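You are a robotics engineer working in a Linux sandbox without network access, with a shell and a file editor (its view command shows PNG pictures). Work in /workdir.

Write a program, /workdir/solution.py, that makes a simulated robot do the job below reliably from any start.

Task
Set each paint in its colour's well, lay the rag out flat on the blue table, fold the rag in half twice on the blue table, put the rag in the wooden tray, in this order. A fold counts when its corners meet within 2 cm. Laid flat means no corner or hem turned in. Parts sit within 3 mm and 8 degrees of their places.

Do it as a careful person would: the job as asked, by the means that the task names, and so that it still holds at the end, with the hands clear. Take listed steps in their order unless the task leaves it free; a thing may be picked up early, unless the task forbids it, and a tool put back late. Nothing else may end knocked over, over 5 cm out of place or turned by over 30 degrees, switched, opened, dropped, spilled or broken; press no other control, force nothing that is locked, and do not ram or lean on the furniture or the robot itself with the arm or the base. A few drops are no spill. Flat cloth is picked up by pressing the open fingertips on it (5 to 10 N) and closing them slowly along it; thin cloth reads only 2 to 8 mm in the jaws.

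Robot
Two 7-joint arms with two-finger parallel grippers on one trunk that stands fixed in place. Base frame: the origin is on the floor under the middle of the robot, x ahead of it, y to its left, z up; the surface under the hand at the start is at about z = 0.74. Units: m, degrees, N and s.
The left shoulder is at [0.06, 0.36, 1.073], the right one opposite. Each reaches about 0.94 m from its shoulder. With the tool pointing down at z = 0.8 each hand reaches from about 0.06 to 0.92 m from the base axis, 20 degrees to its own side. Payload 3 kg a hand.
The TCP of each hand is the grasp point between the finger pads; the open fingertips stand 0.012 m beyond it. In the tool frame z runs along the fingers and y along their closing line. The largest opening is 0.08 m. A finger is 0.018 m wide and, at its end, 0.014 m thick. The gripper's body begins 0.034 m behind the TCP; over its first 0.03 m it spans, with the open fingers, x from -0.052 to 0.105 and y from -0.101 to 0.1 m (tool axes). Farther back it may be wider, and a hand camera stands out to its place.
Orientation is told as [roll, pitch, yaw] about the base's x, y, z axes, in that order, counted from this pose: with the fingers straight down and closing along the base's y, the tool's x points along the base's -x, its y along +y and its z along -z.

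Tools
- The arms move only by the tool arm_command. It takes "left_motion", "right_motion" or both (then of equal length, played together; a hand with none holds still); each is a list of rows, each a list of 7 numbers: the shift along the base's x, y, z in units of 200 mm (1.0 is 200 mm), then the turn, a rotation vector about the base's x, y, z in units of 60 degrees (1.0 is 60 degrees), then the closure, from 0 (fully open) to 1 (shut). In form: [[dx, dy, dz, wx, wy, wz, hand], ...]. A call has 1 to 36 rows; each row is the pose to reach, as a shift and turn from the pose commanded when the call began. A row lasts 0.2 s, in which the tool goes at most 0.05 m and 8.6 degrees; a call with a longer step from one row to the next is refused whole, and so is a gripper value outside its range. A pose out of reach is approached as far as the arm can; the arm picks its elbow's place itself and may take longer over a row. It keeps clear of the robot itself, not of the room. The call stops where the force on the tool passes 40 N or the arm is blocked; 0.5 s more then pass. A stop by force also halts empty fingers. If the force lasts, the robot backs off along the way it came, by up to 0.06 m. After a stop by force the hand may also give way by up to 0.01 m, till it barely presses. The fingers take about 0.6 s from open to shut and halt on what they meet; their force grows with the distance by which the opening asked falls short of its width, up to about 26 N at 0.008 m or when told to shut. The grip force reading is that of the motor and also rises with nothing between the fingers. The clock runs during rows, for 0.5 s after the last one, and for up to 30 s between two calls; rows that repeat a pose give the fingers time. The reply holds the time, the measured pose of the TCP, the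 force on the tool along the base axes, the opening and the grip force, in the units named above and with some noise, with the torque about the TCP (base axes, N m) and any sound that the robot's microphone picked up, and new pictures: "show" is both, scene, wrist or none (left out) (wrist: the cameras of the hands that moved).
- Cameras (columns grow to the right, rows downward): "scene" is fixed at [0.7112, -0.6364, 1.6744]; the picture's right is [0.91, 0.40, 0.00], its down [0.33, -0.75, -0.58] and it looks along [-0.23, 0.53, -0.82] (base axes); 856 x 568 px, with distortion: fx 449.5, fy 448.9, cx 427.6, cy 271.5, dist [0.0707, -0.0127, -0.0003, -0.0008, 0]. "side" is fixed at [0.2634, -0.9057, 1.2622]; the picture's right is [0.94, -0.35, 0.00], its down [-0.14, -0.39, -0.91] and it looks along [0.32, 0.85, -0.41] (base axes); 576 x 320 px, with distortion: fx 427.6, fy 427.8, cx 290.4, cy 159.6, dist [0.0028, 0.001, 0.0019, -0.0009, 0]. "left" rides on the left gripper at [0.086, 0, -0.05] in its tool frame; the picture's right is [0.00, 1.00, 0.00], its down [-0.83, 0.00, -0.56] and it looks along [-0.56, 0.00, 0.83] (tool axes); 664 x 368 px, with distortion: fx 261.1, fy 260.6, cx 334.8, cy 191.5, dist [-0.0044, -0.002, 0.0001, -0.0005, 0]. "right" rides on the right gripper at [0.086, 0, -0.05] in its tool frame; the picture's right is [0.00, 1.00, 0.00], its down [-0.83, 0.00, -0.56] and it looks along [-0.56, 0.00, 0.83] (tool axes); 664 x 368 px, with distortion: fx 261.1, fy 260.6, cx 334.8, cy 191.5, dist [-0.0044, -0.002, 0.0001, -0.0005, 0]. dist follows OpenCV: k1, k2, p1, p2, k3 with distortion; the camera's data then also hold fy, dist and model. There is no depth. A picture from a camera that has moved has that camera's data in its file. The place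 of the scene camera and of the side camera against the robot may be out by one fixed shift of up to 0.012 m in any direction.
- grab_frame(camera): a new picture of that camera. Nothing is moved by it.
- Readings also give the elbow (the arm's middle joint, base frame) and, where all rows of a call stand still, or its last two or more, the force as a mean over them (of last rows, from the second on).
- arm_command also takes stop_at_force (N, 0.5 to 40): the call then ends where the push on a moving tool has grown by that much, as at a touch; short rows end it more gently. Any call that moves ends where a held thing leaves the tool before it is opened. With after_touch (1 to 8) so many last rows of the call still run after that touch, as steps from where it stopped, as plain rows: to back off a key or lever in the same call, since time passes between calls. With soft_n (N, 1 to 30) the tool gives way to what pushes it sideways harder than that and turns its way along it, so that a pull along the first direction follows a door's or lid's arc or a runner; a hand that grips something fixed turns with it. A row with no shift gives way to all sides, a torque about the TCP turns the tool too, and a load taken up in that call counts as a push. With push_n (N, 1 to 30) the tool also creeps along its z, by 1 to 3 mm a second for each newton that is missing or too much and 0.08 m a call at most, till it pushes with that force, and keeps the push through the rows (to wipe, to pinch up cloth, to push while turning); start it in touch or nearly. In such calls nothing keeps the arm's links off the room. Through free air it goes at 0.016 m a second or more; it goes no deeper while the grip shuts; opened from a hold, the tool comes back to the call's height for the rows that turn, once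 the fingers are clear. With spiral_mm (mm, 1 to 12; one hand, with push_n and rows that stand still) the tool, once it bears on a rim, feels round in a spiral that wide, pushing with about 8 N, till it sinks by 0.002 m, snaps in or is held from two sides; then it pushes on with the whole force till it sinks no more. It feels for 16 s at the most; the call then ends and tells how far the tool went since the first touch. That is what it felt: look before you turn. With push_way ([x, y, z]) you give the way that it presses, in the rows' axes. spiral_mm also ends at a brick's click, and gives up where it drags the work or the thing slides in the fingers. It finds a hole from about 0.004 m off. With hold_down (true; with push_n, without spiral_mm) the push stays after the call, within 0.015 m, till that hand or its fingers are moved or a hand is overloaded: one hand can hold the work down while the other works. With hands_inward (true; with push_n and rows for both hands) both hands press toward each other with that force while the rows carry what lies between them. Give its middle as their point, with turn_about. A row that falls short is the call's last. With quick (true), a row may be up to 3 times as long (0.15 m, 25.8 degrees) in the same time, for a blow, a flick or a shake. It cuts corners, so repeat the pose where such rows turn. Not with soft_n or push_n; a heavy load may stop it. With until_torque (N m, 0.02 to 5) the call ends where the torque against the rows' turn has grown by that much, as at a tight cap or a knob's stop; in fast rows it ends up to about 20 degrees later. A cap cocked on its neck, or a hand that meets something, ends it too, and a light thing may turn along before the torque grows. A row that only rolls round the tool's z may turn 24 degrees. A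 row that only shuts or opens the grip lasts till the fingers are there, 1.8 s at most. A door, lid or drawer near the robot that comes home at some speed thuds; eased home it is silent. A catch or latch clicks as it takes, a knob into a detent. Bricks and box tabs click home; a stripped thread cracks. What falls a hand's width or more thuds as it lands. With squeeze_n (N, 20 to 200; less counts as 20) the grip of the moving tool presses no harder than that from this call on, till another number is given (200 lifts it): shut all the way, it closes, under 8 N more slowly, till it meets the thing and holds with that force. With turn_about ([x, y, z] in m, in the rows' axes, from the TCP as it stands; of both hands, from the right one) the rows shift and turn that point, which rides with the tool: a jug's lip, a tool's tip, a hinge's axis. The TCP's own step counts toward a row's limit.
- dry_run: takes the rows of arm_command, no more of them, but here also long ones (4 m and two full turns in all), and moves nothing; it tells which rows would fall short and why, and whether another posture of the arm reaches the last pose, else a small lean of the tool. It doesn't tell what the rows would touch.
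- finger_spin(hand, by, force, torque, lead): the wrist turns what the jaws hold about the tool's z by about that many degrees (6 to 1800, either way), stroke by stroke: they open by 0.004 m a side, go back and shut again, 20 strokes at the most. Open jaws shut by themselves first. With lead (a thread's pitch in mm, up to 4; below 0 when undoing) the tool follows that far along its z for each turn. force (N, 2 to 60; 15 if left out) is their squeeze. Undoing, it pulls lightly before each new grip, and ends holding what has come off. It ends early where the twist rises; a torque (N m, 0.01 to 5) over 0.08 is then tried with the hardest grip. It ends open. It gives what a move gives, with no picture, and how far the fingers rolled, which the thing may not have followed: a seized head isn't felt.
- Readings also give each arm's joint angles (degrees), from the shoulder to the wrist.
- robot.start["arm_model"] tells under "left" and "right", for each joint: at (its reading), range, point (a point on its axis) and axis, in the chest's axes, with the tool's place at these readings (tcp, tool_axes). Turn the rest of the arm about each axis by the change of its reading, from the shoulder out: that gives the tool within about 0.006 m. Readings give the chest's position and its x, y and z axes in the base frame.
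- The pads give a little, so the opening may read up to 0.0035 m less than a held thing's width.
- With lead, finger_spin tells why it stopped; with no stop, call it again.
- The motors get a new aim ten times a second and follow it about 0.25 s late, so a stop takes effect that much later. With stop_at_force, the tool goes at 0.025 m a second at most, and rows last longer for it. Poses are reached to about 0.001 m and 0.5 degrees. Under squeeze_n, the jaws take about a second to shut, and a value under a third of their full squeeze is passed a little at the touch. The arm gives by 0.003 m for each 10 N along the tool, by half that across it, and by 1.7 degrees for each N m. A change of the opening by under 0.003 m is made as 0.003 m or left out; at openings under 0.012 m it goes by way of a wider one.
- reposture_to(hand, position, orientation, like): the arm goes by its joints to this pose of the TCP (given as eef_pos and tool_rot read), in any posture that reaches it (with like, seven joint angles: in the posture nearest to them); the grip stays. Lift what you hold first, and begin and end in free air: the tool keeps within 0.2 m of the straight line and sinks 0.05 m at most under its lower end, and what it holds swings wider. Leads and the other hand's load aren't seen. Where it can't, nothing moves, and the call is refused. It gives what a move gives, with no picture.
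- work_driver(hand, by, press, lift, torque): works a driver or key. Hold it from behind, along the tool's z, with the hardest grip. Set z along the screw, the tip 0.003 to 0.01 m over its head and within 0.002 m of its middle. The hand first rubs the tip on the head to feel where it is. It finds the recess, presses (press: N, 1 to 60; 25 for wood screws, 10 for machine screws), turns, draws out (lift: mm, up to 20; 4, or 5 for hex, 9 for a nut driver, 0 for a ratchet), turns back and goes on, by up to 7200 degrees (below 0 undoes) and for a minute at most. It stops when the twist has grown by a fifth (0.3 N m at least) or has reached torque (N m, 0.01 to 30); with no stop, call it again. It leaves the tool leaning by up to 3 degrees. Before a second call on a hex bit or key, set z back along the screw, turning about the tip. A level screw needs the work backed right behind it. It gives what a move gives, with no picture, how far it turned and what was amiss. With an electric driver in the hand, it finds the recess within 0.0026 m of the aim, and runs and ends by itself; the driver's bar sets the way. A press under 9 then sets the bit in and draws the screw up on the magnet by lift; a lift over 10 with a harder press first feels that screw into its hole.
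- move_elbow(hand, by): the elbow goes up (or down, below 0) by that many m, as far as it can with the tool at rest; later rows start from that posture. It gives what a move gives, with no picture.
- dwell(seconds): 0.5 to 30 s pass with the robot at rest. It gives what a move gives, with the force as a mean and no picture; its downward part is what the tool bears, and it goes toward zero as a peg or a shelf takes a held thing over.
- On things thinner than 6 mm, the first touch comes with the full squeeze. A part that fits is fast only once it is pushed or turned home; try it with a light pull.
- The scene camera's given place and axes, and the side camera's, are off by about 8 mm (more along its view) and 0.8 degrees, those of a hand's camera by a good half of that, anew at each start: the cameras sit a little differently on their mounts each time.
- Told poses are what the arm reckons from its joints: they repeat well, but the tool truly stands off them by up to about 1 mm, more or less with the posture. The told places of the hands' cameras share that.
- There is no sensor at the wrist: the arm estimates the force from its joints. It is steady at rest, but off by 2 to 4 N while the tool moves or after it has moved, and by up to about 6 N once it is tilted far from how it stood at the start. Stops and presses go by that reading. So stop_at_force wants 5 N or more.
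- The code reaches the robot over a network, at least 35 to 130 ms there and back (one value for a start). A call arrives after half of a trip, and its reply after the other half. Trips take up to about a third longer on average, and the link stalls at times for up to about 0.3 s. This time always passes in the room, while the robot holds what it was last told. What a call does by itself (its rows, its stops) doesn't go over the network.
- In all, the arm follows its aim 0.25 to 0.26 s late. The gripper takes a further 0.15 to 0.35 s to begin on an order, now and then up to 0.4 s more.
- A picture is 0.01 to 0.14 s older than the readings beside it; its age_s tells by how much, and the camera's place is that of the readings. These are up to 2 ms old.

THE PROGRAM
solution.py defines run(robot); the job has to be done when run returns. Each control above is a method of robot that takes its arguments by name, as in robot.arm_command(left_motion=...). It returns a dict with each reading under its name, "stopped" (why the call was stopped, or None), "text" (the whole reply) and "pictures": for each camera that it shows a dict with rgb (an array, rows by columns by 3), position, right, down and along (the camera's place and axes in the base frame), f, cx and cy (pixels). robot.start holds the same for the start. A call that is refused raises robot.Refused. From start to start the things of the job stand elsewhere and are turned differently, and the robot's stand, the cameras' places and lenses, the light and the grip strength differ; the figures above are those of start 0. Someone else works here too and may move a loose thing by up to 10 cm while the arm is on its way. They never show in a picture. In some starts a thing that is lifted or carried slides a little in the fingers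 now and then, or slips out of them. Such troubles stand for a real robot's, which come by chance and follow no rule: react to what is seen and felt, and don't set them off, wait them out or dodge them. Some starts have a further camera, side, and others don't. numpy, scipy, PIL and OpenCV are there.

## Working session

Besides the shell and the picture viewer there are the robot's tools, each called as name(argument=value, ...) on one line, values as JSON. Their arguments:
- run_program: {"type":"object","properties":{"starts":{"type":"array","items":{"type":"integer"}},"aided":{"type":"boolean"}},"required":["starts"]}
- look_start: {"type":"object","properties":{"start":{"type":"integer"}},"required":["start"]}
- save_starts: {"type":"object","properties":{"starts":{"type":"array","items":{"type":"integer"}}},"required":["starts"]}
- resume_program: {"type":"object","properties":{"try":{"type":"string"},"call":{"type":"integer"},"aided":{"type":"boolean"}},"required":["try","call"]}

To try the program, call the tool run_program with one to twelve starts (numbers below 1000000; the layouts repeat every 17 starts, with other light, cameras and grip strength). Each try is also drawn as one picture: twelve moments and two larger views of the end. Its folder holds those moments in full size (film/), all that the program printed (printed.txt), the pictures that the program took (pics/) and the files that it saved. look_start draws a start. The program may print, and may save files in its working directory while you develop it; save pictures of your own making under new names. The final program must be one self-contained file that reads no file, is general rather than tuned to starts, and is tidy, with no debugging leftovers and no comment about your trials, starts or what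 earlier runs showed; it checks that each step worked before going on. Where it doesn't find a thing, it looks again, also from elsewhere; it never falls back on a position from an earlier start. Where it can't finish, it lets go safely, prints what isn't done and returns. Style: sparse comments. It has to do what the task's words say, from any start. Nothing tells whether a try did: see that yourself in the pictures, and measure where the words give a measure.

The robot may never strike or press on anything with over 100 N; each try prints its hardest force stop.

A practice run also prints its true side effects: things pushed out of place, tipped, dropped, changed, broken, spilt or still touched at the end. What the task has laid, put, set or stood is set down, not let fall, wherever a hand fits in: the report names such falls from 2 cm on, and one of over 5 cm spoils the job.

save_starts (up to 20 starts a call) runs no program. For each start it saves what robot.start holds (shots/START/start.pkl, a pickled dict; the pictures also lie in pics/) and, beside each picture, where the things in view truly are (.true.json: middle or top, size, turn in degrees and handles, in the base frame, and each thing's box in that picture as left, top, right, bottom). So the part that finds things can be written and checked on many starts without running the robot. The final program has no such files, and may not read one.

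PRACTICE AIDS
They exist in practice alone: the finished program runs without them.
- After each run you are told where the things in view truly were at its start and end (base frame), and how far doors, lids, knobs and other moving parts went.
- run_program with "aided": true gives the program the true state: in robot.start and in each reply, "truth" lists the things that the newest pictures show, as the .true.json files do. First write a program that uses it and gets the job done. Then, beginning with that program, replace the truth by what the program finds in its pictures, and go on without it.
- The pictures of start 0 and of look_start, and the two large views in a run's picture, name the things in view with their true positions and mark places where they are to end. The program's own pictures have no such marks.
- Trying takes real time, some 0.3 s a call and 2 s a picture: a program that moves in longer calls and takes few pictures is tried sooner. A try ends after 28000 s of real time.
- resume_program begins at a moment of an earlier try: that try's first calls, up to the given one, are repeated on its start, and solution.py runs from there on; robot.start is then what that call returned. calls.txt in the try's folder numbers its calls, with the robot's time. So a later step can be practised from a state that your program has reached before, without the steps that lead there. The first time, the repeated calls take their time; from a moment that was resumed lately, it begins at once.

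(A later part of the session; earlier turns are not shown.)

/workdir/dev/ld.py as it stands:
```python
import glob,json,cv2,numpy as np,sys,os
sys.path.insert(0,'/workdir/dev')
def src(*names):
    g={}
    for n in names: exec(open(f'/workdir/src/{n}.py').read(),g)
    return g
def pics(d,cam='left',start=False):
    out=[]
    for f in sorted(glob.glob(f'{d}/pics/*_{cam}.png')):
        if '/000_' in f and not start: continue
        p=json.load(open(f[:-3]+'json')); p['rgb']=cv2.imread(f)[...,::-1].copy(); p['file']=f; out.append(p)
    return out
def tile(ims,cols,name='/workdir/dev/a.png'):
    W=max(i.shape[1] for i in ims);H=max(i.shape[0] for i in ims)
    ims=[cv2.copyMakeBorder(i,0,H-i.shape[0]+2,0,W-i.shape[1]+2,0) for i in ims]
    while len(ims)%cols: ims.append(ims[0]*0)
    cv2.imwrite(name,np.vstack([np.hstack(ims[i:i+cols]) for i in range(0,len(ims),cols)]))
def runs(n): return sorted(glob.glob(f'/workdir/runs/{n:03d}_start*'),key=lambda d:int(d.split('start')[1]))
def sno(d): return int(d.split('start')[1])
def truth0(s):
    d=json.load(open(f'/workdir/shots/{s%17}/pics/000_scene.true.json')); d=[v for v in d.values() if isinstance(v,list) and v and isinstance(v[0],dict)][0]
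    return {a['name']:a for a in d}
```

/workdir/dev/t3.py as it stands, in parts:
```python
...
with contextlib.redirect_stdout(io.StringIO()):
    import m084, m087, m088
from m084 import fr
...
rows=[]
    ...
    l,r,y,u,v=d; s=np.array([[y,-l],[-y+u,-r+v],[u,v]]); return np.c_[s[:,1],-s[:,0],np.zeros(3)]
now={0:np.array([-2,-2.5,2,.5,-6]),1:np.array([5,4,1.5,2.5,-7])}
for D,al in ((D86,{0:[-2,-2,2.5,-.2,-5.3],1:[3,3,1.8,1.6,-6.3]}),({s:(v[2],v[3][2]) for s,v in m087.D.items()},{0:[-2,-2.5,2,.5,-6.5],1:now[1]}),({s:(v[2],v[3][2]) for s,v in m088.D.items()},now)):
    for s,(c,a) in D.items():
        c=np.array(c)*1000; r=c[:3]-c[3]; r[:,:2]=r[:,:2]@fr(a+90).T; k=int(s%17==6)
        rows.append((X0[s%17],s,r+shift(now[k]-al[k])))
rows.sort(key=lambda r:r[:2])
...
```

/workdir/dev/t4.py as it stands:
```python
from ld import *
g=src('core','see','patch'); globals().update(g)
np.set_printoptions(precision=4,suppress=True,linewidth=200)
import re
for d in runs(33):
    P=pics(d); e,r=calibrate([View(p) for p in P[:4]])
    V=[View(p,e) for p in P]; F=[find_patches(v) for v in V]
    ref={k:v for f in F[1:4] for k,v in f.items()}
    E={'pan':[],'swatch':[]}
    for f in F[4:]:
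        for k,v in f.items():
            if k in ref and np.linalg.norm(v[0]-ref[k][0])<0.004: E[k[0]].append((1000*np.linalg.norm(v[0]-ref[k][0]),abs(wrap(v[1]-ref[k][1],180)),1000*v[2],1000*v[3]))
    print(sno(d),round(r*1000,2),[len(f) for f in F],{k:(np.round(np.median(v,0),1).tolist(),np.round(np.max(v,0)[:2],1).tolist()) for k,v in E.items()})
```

View /workdir/dev/a.png

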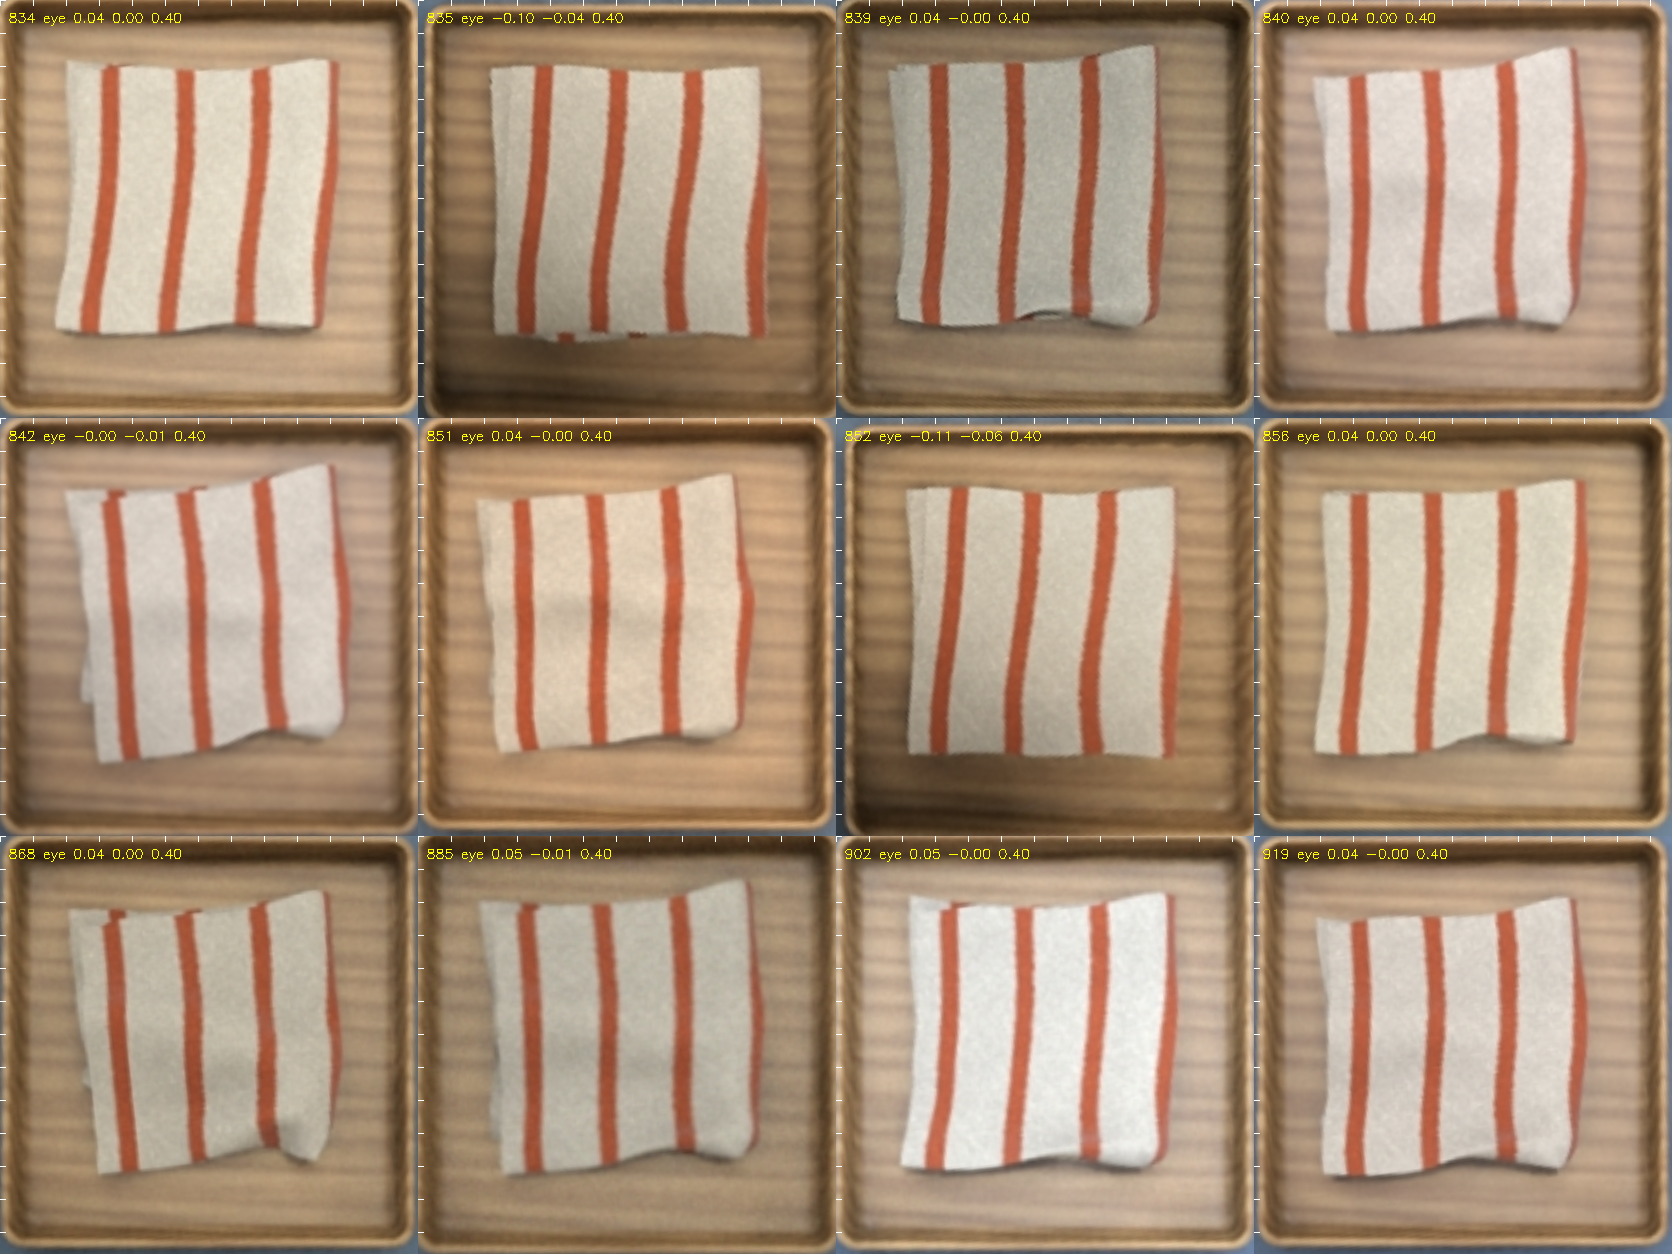

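View /workdir/dev/c_F2.png

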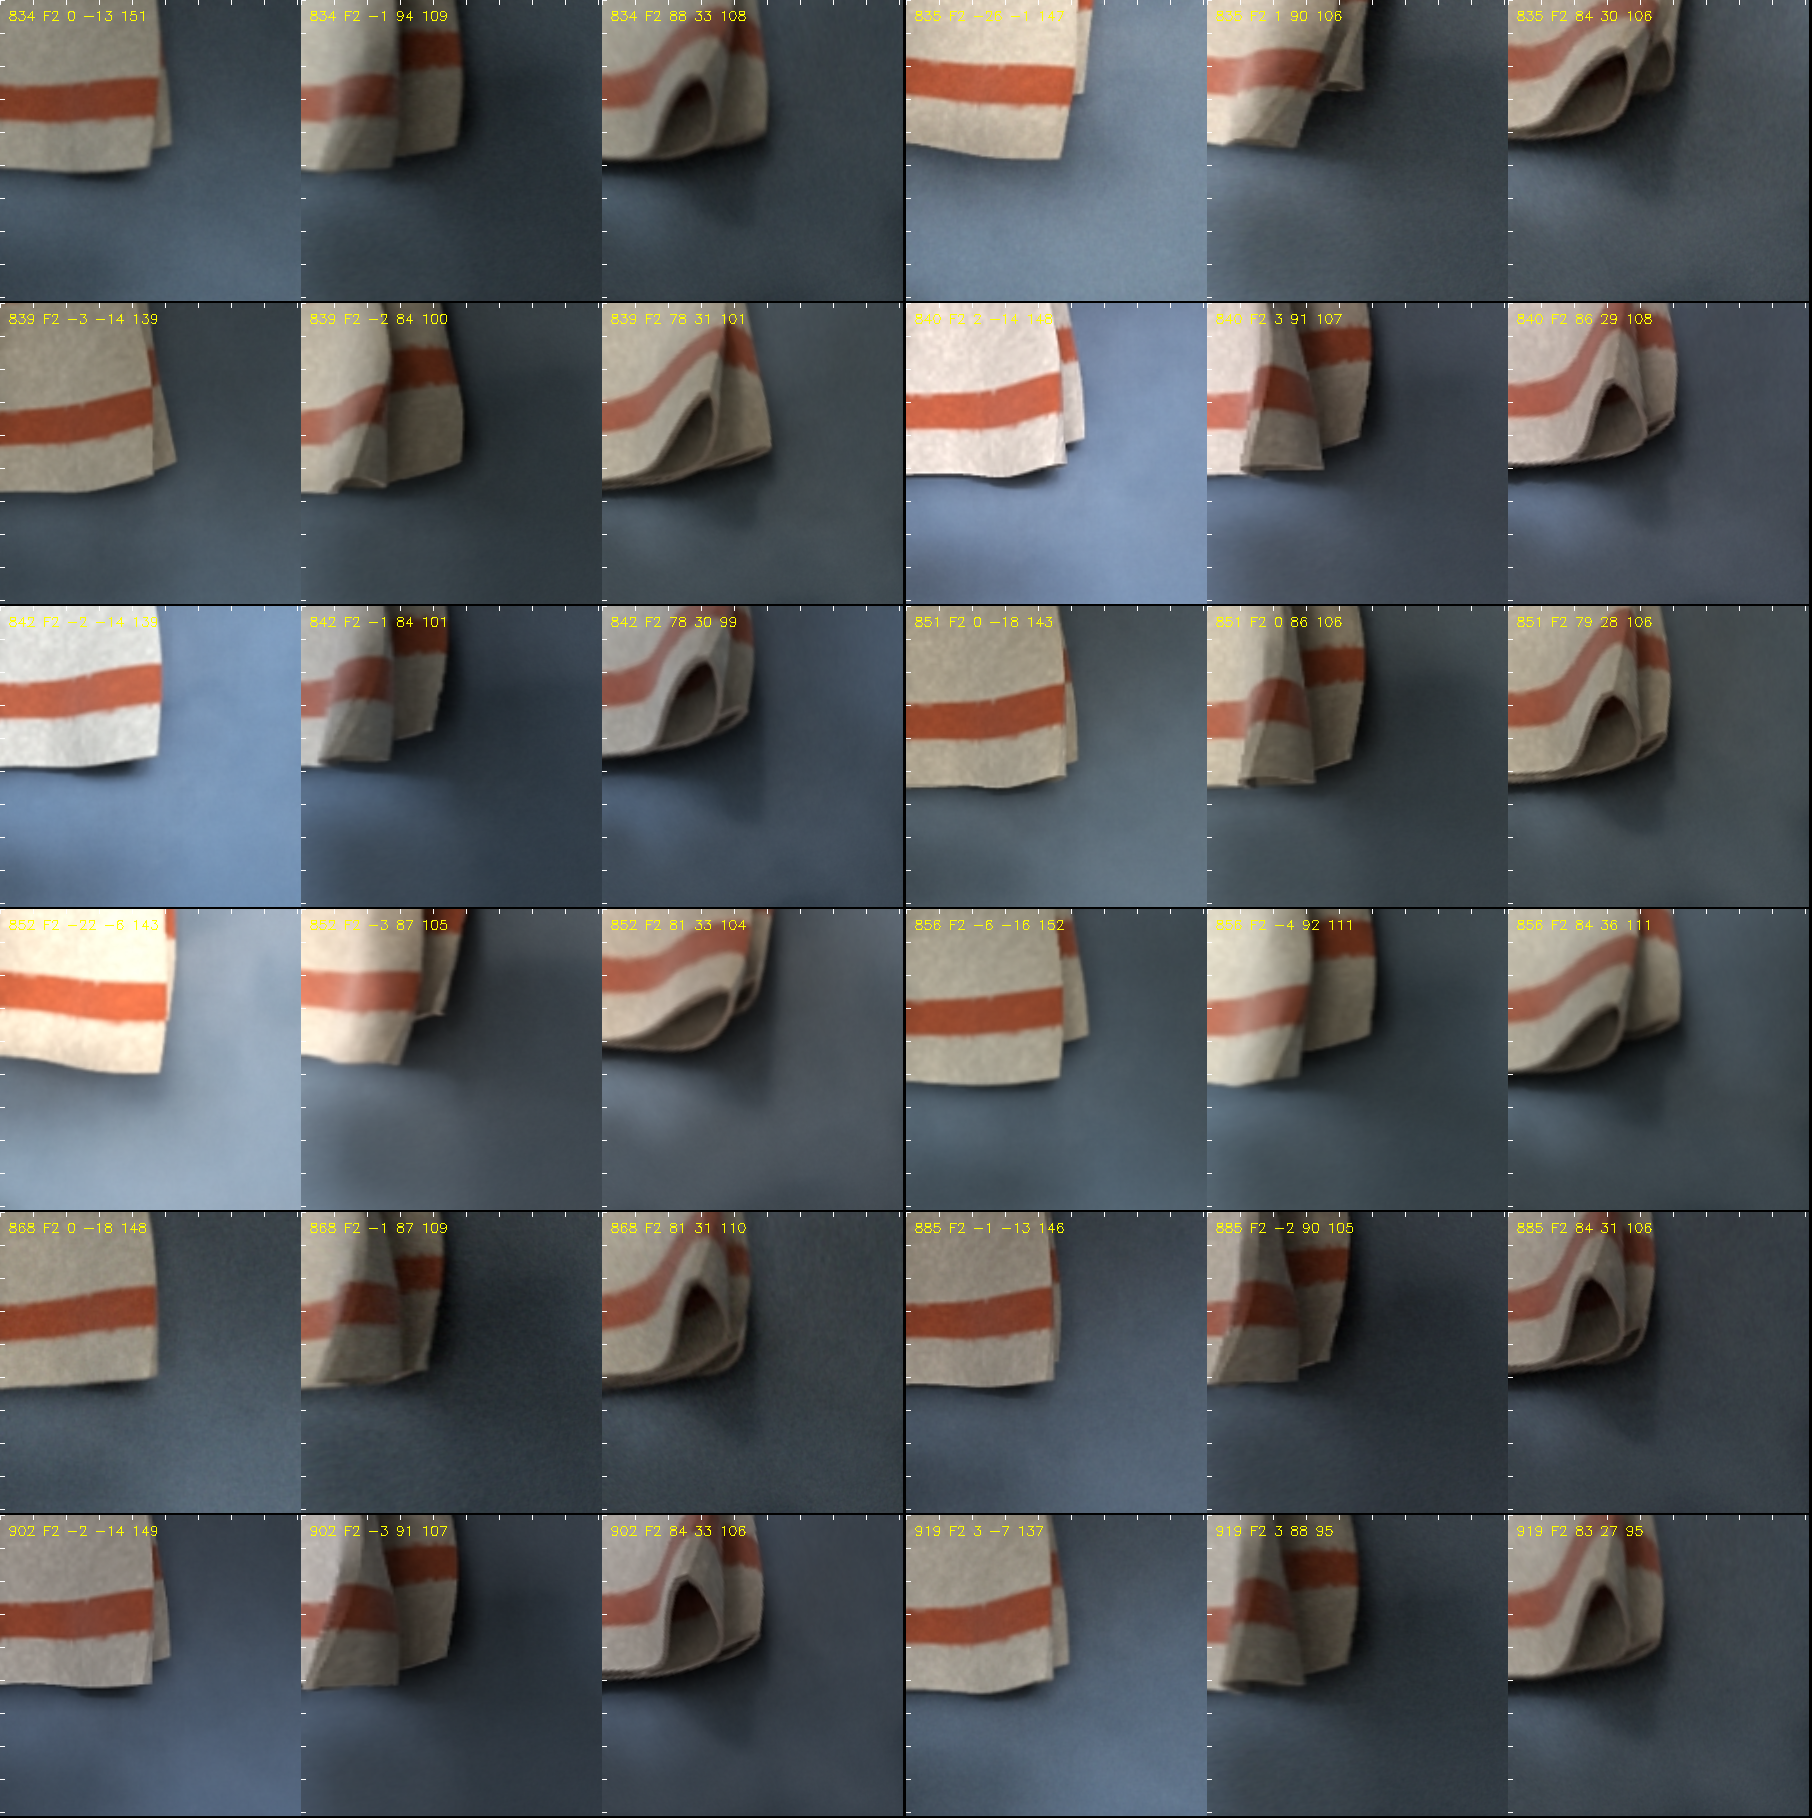

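```bash
cd /workdir/dev; cat > m090.py <<'E'
D={834:([[0.403,-0.112,0.75],[0.408,-0.11,0.751],[0.409,-0.106,0.752],[0.403,-0.106,0.746]],-96),
851:([[0.416,-0.114,0.748],[0.426,-0.113,0.75],[0.422,-0.107,0.751],[0.419,-0.111,0.746]],-96),
868:([[0.412,-0.113,0.748],[0.428,-0.114,0.75],[0.425,-0.108,0.751],[0.418,-0.113,0.746]],-97),
885:([[0.401,-0.105,0.749],[0.415,-0.103,0.75],[0.412,-0.098,0.751],[0.407,-0.101,0.746]],-96),
902:([[0.397,-0.105,0.75],[0.409,-0.107,0.751],[0.407,-0.102,0.752],[0.4,-0.102,0.746]],-96),
919:([[0.415,-0.111,0.749],[0.425,-0.108,0.75],[0.422,-0.104,0.752],[0.419,-0.107,0.746]],-97),
839:([[0.461,-0.264,0.749],[0.46,-0.256,0.751],[0.457,-0.254,0.753],[0.456,-0.261,0.746]],-74),
856:([[0.459,-0.261,0.747],[0.463,-0.261,0.751],[0.462,-0.258,0.752],[0.457,-0.257,0.746]],-73),
835:([[0.665,-0.176,0.746],[0.663,-0.174,0.751],[0.667,-0.162,0.752],[0.676,-0.176,0.746]],-116),
852:([[0.668,-0.166,0.75],[0.67,-0.163,0.751],[0.673,-0.153,0.752],[0.675,-0.164,0.746]],-115),
840:([[0.475,-0.21,0.749],[0.485,-0.209,0.751],[0.48,-0.204,0.751],[0.478,-0.206,0.746]],-114),
842:([[0.511,-0.153,0.748],[0.524,-0.155,0.751],[0.524,-0.151,0.751],[0.518,-0.15,0.746]],-122)}
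E
python - <<'E'
s=open('t3.py').read()
s=s.replace("import m084, m087, m088","import m084, m087, m088, m090")
s=s.replace("now={0:np.array([-2,-2.5,2,.5,-6]),1:np.array([5,4,1.5,2.5,-7])}","old={0:np.array([-2,-2.5,2,.5,-6]),1:np.array([5,4,1.5,2.5,-7])}\nnow={0:np.array([-2,-.5,1,3,-6]),1:np.array([6,4,1.5,4.5,-9])}")
s=s.replace("1:now[1]}),({s:(v[2],v[3][2]) for s,v in m088.D.items()},now)):","1:old[1]}),({s:(v[2],v[3][2]) for s,v in m088.D.items()},old),(m090.D,now)):")
s=s.replace("        rows.append(","        if s%17!=1 or s>830: rows.append(")
open('t4.py','w').write(s)
E
python t4.py | grep -v "^0.355 [78][012]\|^0.455"; grep -h "^N far\|^N guess\|^N low" ../runs/090_start8{35,52,40,42}/log.txt; cat f3.py | head -40
```

```text
0.255 703 [ 6. -1.  1.  3. -0.  4.  3.  2.  7.] 7.7
0.255 805 [-2. -4.  2.  2. -2.  3. -2.  2.  5.] 6.7
0.255 822 [ 4. -1.  3.  9.  3.  6.  7.  6.  7.] 11.7
0.255 839 [ 4. -4.  3.  5.  4.  5.  3.  6.  7.] 11.5
0.255 856 [ 1. -4.  1.  5. -6.  5.  4. -2.  6.] 8.8
0.305 834 [ 1. -6.  4.  5. -3.  5.  6.  1.  6.] 8.7
0.305 851 [-3. -3.  2.  7. -1.  4.  3.  4.  5.] 10.2
0.305 868 [-6. -1.  2. 10.  0.  4.  6.  6.  5.] 16.2
0.305 885 [-6. -5.  3.  8. -1.  4.  5.  4.  5.] 14.2
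0.305 902 [-3. -3.  4.  9. -4.  5.  7.  1.  6.] 12.2
0.305 919 [-3. -4.  3.  6. -0.  4.  3.  3.  6.] 10.5
0.355 840 [-1. -5.  3.  8.  0.  5.  1.  3.  5.] 10.2
0.405 610 [-1. -7.  2. 10. -6.  4.  5. -1.  6.] 12.8
0.405 706 [-2. -5.  2. -5. -3.  4. -2.  3.  6.] 8.5
0.405 808 [ 1. -6.  2. -1. -3.  4.  2.  1.  5.] 7.3
0.405 814 [-0. -2.  3. -3.  1.  5. -1.  6.  6.] 8.7
0.405 815 [ 1. -3.  2.  2. -3.  4.  2. -0.  7.] 7.3
0.405 842 [-4. -6.  2.  8. -1.  5.  6.  2.  5.] 13.5
0.505 597 [ -8.  -5.   2.   0. -10.   4.   3.   3.   6.] 14.1
0.505 801 [-7. -5.  4. -6. -6.  5. -2.  6.  6.] 12.3
0.505 818 [-6. -5.  2. -4. -8.  4. -1.  4.  6.] 12.4
0.505 835 [-10.  -5.   0. -13.  -4.   5. -14.   9.   6.] 17.7
0.505 852 [-5. -5.  4. -5. -1.  5. -6.  9.  6.] 14.1
cramped 5 mean [ 2.5 -3.   4.8 -0.2  3.2  2.7] d [ 1.1  1.2 -0.1  2.3 -1.8] -> [7.1 9.3 9.6 9.6] was [ 7.7  8.8 11.5 11.7]
near 6 mean [-3.3 -3.7  7.7 -1.7  4.9  3.1] d [-2.8  2.2 -0.7  1.3 -4.5] -> [7.1 7.4 7.5 8.2] was [10.5 12.2 14.2 16.2]
mid 18 mean [-1.6 -4.5  0.6 -3.6  0.8  1. ] d [-1.   0.6 -0.2  0.3 -1. ] -> [11.1 11.7 11.8 12.3] was [11.4 12.4 12.8 13.5]
far 11 mean [ 0.5 -3.6 -0.9 -2.7 -1.4  1.2] d [-0.1 -0.2  0.1  0.3  0.9] -> [ 8.4  9.   9.  10. ] was [8.5 8.8 9.5 9.8]
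farthest 5 mean [-7.4 -4.8 -5.5 -5.8 -4.2  6.1] d [-0.7 -1.2  1.4  4.   1.7] -> [11.4 11.5 13.7 14.6] was [12.4 14.1 14.1 17.7]
mid+far 29 mean [-0.8 -4.2 -0.  -3.2 -0.1  1.1] d [-0.9  0.5 -0.2  0.3 -0.4] -> [11.  12.2 12.3 12.5] was [11.4 12.4 12.8 13.5]
N low 42 [21 22]
N guess [array([229, 117]), array([ 223, -203])] near [np.int64(123), np.int64(-197)] held [21 22]
N far [array([225, 113]), array([ 221, -203])] [21 22]
N low 42 [21 16]
N guess [array([224,  46]), array([ 225, -110])] near [np.int64(53), np.int64(-112)] held [24 18]
N far [array([212,  34]), array([ 213, -116])] [24 16]
N low 42 [27]
N low 42 [23 23]
N guess [array([227, 133]), array([ 223, -186])] near [np.int64(137), np.int64(-185)] held [23 24]
N far [array([224, 129]), array([ 218, -187])] [23 23]
N low 42 [25 18]
N guess [array([219,  61]), array([225, -98])] near [np.int64(64), np.int64(-103)] held [29 18]
N far [array([214,  46]), array([ 214, -102])] [29 18]
N low 42 [27]
N low 42 [21 21]
N guess [array([298, 123]), array([ 295, -196])] near [np.int64(128), np.int64(-192)] held [21 22]
N far [array([295, 123]), array([ 294, -197])] [21 21]
N low 42 [23 16]
N guess [array([300,  47]), array([ 302, -113])] near [np.int64(53), np.int64(-110)] held [26 18]
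N far [array([295,  40]), array([ 304, -111])] [26 16]
N low 42 [27]
N low 42 [22 21]
N guess [array([295, 153]), array([ 295, -166])] near [np.int64(156), np.int64(-165)] held [22 22]
N far [array([293, 151]), array([ 292, -166])] [22 21]
N low 42 [26 19]
N guess [array([289,  80]), array([296, -80])] near [np.int64(83), np.int64(-82)] held [29 19]
N far [array([293,  71]), array([302, -76])] [29 19]
N low 42 [27]
from ld import *
import re
facing=src('core')['facing']
def nums(l,k): return np.array(re.search(' '+k+r' \[(.*?)\]',l)[1].split(),float)
def P(l): return np.array([nums(l,'u'),nums(l,'v'),nums(l,'z')]).T
def H(L,i,h):
    l=next(l for l in L[i::-1] if l.startswith('    '+h+' [')); a=re.findall(r'\[(.*?)\]',l); p,r=[np.array(x.split(','),float) for x in a[:2]]
    ax=facing(r[2],r[1],r[0]); return (p+0.012*ax[:,2])*1000,float(re.search(r'gap=(\S+)',l)[1])*1000
f=lambda a:','.join('%3d'%round(x) for x in a)
F=sys.argv[1]; name={'1':'first_fold','2':'second_fold'}[F]; rows=[]
for r in sys.argv[2:]:
  for d in runs(int(r)):
    L=open(d+'/log.txt').read().split('\n')
    try:
        i=next(i for i,l in enumerate(L) if l.startswith('UV shut_'+name) and 'True' in L[i-2]+L[i-1])
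        j=next(j for j in range(i,len(L)) if L[j].startswith('N far')); k=next(k for k in range(j,len(L)) if L[k].startswith('UV '+name))
    except StopIteration: continue
    if 'turn_over False' in ''.join(L[i:k]): continue
    edge=float(next(l for l in L if l.startswith('N table')).split()[2]); low=int([l for l in L[:i] if l.startswith('N low')][-1].split()[2])
    A=P([l for l in L[:i] if l.startswith('UV '+name)][-1]); B=P(L[i]); C=P(L[k]); fe=np.array(re.findall(r'-?\d+',L[j]),float)
    t,g=H(L,i,'r'); gl=H(L,i,'l')[1]; e=H(L,j+3,'r')[0]; t-=[edge,0,740]; e-=[edge,0,740]
    o=np.argsort(A[:,0]); near=o[:2]; far=o[2:]
    if F=='1': near=near[np.argsort(A[near,1])]; far=far[np.argsort(A[far,1])]
    else: near=[1,2]; far=[3,0]
    print(r,'%3d'%sno(d),'low',low,'oh',int(fe[-1]),'true',f(-A[near,0]),'gap %.1f %.1f'%(g,gl),'tip',f(t[[0,2]]),'held x',f(B[near,0]-t[0]),'z',f(B[near,2]-t[2]),'| far seen-true',f([fe[-3 if F=='2' else -4]-C[far[0],0]]),'shift',f(B[far,0]-A[far,0]),f(C[far,0]-A[far,0]),'| land-tip',f(C[near,0]-e[0]),'d',f(C[near,0]-C[far[0] if F=='2' else far,0]),'dy',f(C[near,1]-C[far[0] if F=='2' else far,1]))
```

View /workdir/dev/c_T.png

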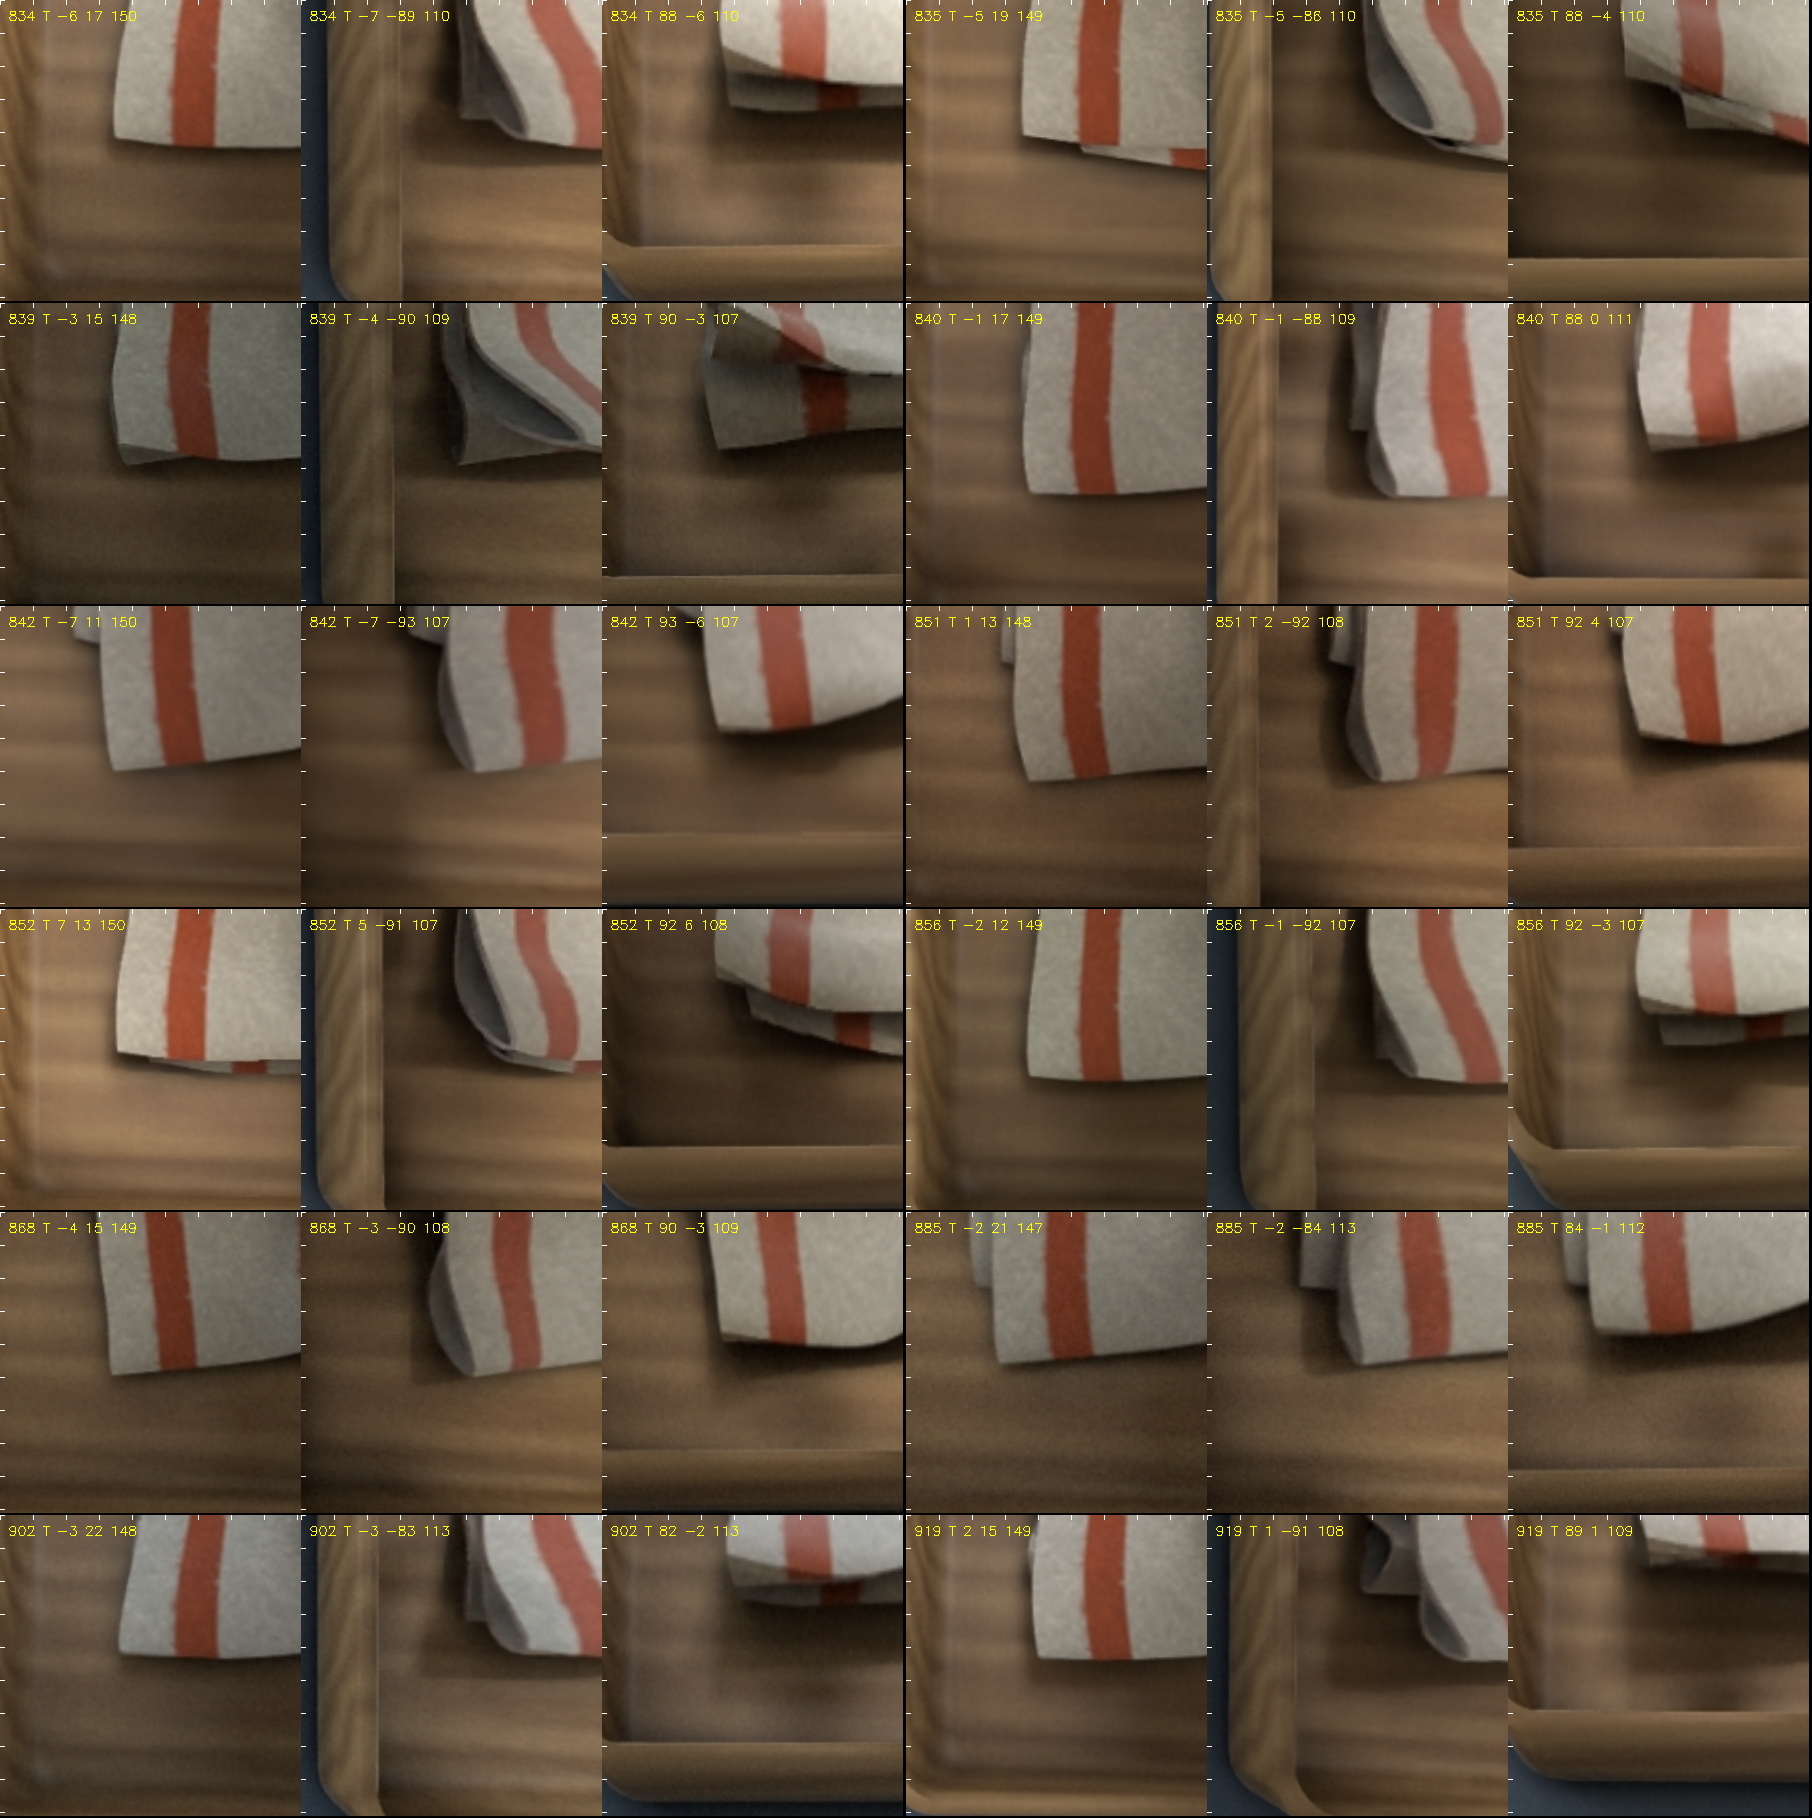

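```bash
cd /workdir; ls runs/090_start868 | head -80 | tr '\n' ' '; ls runs/090_start868/pics | tail -20 | tr '\n' ' '; ls runs/090_start868/film; tail -62 runs/090_start868/calls.txt | cut -c1-140; cat dev/hook.py; cat dev/spy.py | head -60
```

```text
c_F2.png c_T.png calls.txt film film.png log.txt pics printed.txt solution.py t_draw_on_table1.png t_first_fold1.png t_first_fold2.png t_lay_flat1.png t_lay_flat2.png t_lay_flat3.png t_second_fold1.png t_second_fold2.png t_second_fold3.png t_spread1.png t_spread2.png t_spread3.png t_take_square1.png t_take_square2.png t_tray1.png truth_105.json truth_11.json truth_117.json truth_120.json truth_127.json truth_128.json truth_131.json truth_132.json truth_134.json truth_137.json truth_138.json truth_14.json truth_145.json truth_154.json truth_16.json truth_162.json truth_169.json truth_170.json truth_173.json truth_174.json truth_176.json truth_179.json truth_18.json truth_180.json truth_187.json truth_189.json truth_191.json truth_193.json truth_197.json truth_203.json truth_209.json truth_21.json truth_211.json truth_217.json truth_220.json truth_222.json truth_23.json truth_231.json truth_233.json truth_235.json truth_237.json truth_239.json truth_247.json truth_26.json truth_3.json truth_34.json truth_37.json truth_45.json truth_5.json truth_57.json truth_69.json truth_7.json truth_81.json truth_9.json truth_93.json v_far1.png 258_right.json 258_right.png 266_right.json 266_right.png 269_right.json 269_right.png 271_scene.json 271_scene.png 280_right.json 280_right.png 283_right.json 283_right.png 285_right.json 285_right.png 287_right.json 287_right.png 289_right.json 289_right.png 298_right.json 298_right.png 00_0s.png
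01_28s.png
02_54s.png
03_86s.png
04_111s.png
05_138s.png
06_175s.png
07_219s.png
08_261s.png
09_336s.png
10_418s.png
11_489s.png
196 359.9 s arm_command
197 360.1 s grab_frame
198 362.6 s arm_command
199 362.7 s grab_frame
200 365.8 s arm_command
201 365.9 s grab_frame
202 369.6 s arm_command
203 374.9 s reposture_to
204 377.6 s arm_command
205 377.7 s grab_frame
206 382.8 s arm_command
207 384.9 s arm_command
208 392.0 s arm_command
209 393.5 s arm_command
210 396.9 s arm_command
211 397.1 s grab_frame
212 401.1 s arm_command
213 403.3 s arm_command
214 405.3 s arm_command
215 406.8 s arm_command
216 410.2 s arm_command
217 410.4 s grab_frame
218 412.9 s arm_command
219 413.0 s grab_frame
220 416.0 s arm_command
221 418.4 s arm_command
222 420.4 s reposture_to
223 420.6 s dry_run
224 422.0 s arm_command
225 424.0 s arm_command
226 424.2 s grab_frame
227 426.2 s arm_command
228 429.2 s arm_command
229 429.4 s grab_frame
230 431.7 s arm_command
231 431.9 s grab_frame
232 435.9 s arm_command
233 439.9 s arm_command
234 441.1 s move_elbow
235 446.6 s arm_command
236 448.4 s arm_command
237 449.4 s arm_command
238 450.9 s arm_command
239 453.3 s arm_command
240 453.6 s grab_frame
241 457.6 s arm_command
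242 457.8 s grab_frame
243 460.2 s arm_command
244 460.4 s grab_frame
245 463.8 s arm_command
246 464.0 s grab_frame
247 469.6 s arm_command
248 469.8 s grab_frame
249 472.2 s arm_command
250 474.3 s arm_command
251 476.1 s arm_command
252 480.4 s arm_command
253 482.0 s arm_command
254 483.2 s arm_command
255 485.3 s arm_command
256 485.4 s grab_frame
257 488.5 s arm_command

START = int(_os.getcwd().split('start')[-1])
import sys as _sys
def I(a): return np.round(np.asarray(a, float) * 1000).astype(int)
def UV(spy, name, o=(0, 0), fresh=False):
    if not spy.truth: return
    if fresh: spy.grab_frame(camera='scene')
    t = spy.thing('rag')
    if not t or 'own_corners' not in t[0]: return
    t = t[0]; c = np.array(t['own_corners']); d = c[:, :2] - o; D = lambda i, j: int(1000 * np.linalg.norm(c[i] - c[j]))
    log('UV', name, 'u', I(d[:, 0]), 'v', I(d[:, 1]), 'z', I(c[:, 2] - 0.74), 'max', max(D(i, j) for i in range(4) for j in range(4)), 'top', round(t['top_z'] * 1000 - 740), 'open', t['lies_open'])
    return c
def _wrap(cls, name, after):
    f = getattr(cls, name)
    def g(s, *a, **k):
        who = _sys._getframe(1).f_code.co_name; log('>>', name, 'from', who); r = f(s, *a, **k); after(s, r, who); return r
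    setattr(cls, name, g)
_view = Rig.view
def _v(s, h): s.last_view = _view(s, h); return s.last_view
Rig.view = _v
_N = {}
def _tag(who): _N[who] = _N.get(who, 0) + 1; return f'{who}{_N[who]}'
def _shot(view, name, middle, z, points=None):
    g = make_grid(middle, 0.21, 0.001); im = view.plan(g, z)[0][..., ::-1].copy()
    if points is not None: cv2.polylines(im, [np.round((points - g[0, 0]) / 0.001).astype(np.int32)[:, ::-1].copy()], True, (0, 255, 0))
    cv2.imwrite(f't_{name}.png', im[::-1, ::-1])
def _look(s, rag, who):
    n = _tag(who); _shot(s.rig.last_view, n, rag.middle, RAG_Z, rag.points); c = rag.corners(); a = rag.heading(0)
    log('SEE', n, 'u', I(c[:, 0] - s.edge), 'v', I(c[:, 1]), 'size', I(rag.size(a)), 'angle', round(a, 1), 'area', round(rag.area / 0.1024, 3)); UV(s.rig.robot, n, (s.edge, 0))
_wrap(Folder, 'look', _look)
def _scoop(s, r, who):
    n = _tag('shut_' + who); log('N', n, r, s.rig.gap('left'), s.rig.gap('right')); UV(s.rig.robot, n, (s.edge, 0), True)
_wrap(Folder, 'scoop', _scoop)
for _n in ('first_fold', 'second_fold', 'lay_flat', 'take_square', 'lay_in_tray', 'turn_over'): _wrap(Folder, _n, lambda s, r, who, n=_n: log('N', n, r))
def _tray(s, r, who):
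    n = _tag('tray'); _shot(s.rig.last_view, n, s.tray.middle, 0.748); log('N in_tray', r, s.rag and I(s.rag.size(s.rag.heading(0)))); UV(s.rig.robot, n, s.tray.middle)
_wrap(Folder, 'in_tray', _tray)
def _find(s, r, who):
    t = s.rig.robot.truth and s.rig.robot.thing('wooden tray')
    log('TRAY', I(s.middle), round(s.angle), t and (I(s.middle - t[0]['centre'][:2]), round(wrap(s.angle - t[0]['yaw'], 90), 1)))
_wrap(Tray, 'find', _find)
_follow = Folder.follow
def _f(s, poses, **k):
    r = _follow(s, poses, **k); who = _sys._getframe(1).f_code.co_name
    if PICS and k.get('rest') and who == 'scoop':
        n = _tag(who)
        for h in poses[0]: cv2.imwrite(f'v_{n}_{h[0]}.png', _view(s.rig, h).rgb[..., ::-1])
    return r
Folder.follow = _f; PICS = True

_run = run
def go(robot, paints=True):
    if not paints: Painter.set_all = Painter.calibrate
    spy = Spy(robot)
    try: _run(spy)
    except Exception:
        import traceback; log('TROUBLE', traceback.format_exc())
    log('N time', spy.last['time'], spy.n, round(_time.time() - _T0))
def resumed(robot, run):
    import re
    L = open(f'/workdir/runs/{run:03d}_start{START}/log.txt').read().split('\n'); spy = Spy(robot); rig = Rig(spy); f = Folder(rig)
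    rig.opening = {h: rig.gap(h) for h in HANDS}
    rig.camera_error['left'] = np.array(re.search(r'\[(.*?)\]', [l for l in L if l.startswith('calib')][-1])[1].split(), float)
    f.edge, f.lane, f.end = np.array(next(l for l in L if l.startswith('N table')).split()[2::2], float) / 1000
    f.palette = object.__new__(Palette); f.palette.middle = np.array([0.6, 0.7]); f.palette.angle = 0
    return spy, rig, f


import os as _os, time as _time, json as _json
_LOG = open('log.txt', 'w')
def log(*a): print(*a, file=_LOG, flush=True)
np.set_printoptions(precision=4, suppress=True, linewidth=200)
_T0 = _time.time(); LIMIT = 3000
class Spy:
    def __init__(s, r):
        s.r = r; s.start = r.start; s.Refused = r.Refused; s.n = 0; s.truth = r.start.get('truth'); s.last = r.start
    def __getattr__(s, name):
        f = getattr(s.r, name)
        def call(**k):
            t0 = _time.time()
            if t0 - _T0 > LIMIT: raise SystemError('time')
            r = f(**k); s.n += name != 'dry_run'
            if r.get('truth'): s.truth = r['truth']
            if name == 'dry_run': return r
            if name == 'grab_frame':
                log(f"#{s.n} pic {k['camera']}")
                if r.get('truth'): _json.dump(r['truth'], open(f'truth_{s.n}.json', 'w'))
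                return r
            s.last = r
            hs = [h for h in ('left', 'right') if h + '_motion' in k or k.get('hand') == h]
            o = ' '.join(f'{a}={v}' for a, v in k.items() if not a.endswith('_motion'))
            log(f"#{s.n} t={r.get('time')} ({_time.time()-t0:.0f}s) {name if name!='arm_command' else len(k[hs[0]+'_motion'])} {o}")
            for h in hs: log(f"    {h[0]} {r[h+'_eef_pos']} {r[h+'_tool_rot']} F={r[h+'_contact_force']} gap={r[h+'_finger_gap']} gf={r[h+'_grasp_force']} q={[round(x) for x in r[h+'_joint angles']]}")
            if r.get('stopped'): log('    STOP', r['stopped'])
            for l in r['text'].split('\n'):
                if l and not l.startswith(('left_', 'right_', 'time', 'chest', 'stopped in', 'stops so far')) and 'joints allow' not in l: log('    TEXT', l)
            return r
        return call
    def thing(s, name): return [t for t in s.truth if t['name'] == name]
def variant(tag):
    for i in range(100):
        try: _os.mkdir(f'/tmp/var_{tag}_{i}'); return i
        except FileExistsError: pass
```

```bash
cd /workdir; python - <<'E'
import cv2,numpy as np
rows=[]
for s in (868,842,851,835):
    d=f'runs/090_start{s}/'
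    ims=[cv2.imread(d+f't_{n}.png')[60:360,60:360] for n in ('second_fold3','take_square1','take_square2','tray1')]
    rows.append(np.hstack([cv2.resize(i,None,fx=1.45,fy=1.45,interpolation=cv2.INTER_CUBIC) for i in ims]))
cv2.imwrite('dev/a.png',np.vstack(rows))
E
grep "^UV\|^SEE" runs/090_start868/log.txt | tail -12; ls runs/090_start868/v_*
```

```text
UV second_fold1 u [367  50  52 369] v [-78 -75 -79 -73] z [5 2 1 1] max 319 top 17 open 0.51
SEE second_fold2 u [  0  -1 301 298] v [ 81 -82 -77  83] size [303 170] angle 0.9 area 0.472
UV second_fold2 u [301 -18 -14 303] v [-75 -73 -78 -71] z [ 5 -1 -7  1] max 321 top 16 open 0.52
UV shut_second_fold1 u [301  -5  -2 303] v [-75 -63 -70 -71] z [ 5 35 30  1] max 309 top 35 open 0.51
SEE second_fold3 u [138 150 307 292] v [ 67 -99 -75  86] size [167 171] angle 7.9 area 0.255
UV second_fold3 u [307 312 306 309] v [-74 -60 -64 -70] z [4 5 7 1] max 14 top 32 open 0.26
SEE take_square1 u [ 68  29 153 233] v [-313 -372 -464 -335] size [164 167] angle -44.1 area 0.247
UV take_square1 u [137 150 143 142] v [-471 -466 -464 -470] z [4 5 7 1] max 13 top 31 open 0.27
SEE take_square2 u [ 74  33 255 244] v [-378 -439 -432 -409] size [165 167] angle -44.3 area 0.238
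UV take_square2 u [141 154 147 146] v [-539 -534 -532 -537] z [ 1  5  7 -3] max 14 top 31 open 0.27
UV shut_take_square1 u [142 154 147 146] v [-524 -521 -519 -520] z [39 38 38 35] max 12 top 39 open 0.26
UV tray1 u [-82 -65 -69 -76] v [-87 -86 -80 -86] z [ 7 10 11  6] max 17 top 36 open 0.25
runs/090_start868/v_far1.png
runs/090_start868/v_far2.png
runs/090_start868/v_far3.png
runs/090_start868/v_far4.png
runs/090_start868/v_scoop1_l.png
runs/090_start868/v_scoop1_r.png
runs/090_start868/v_scoop2_l.png
runs/090_start868/v_scoop2_r.png
runs/090_start868/v_scoop3_l.png
runs/090_start868/v_scoop3_r.png
runs/090_start868/v_scoop4_l.png
runs/090_start868/v_scoop4_r.png
runs/090_start868/v_scoop5_r.png
runs/090_start868/v_scoop6_r.png
```

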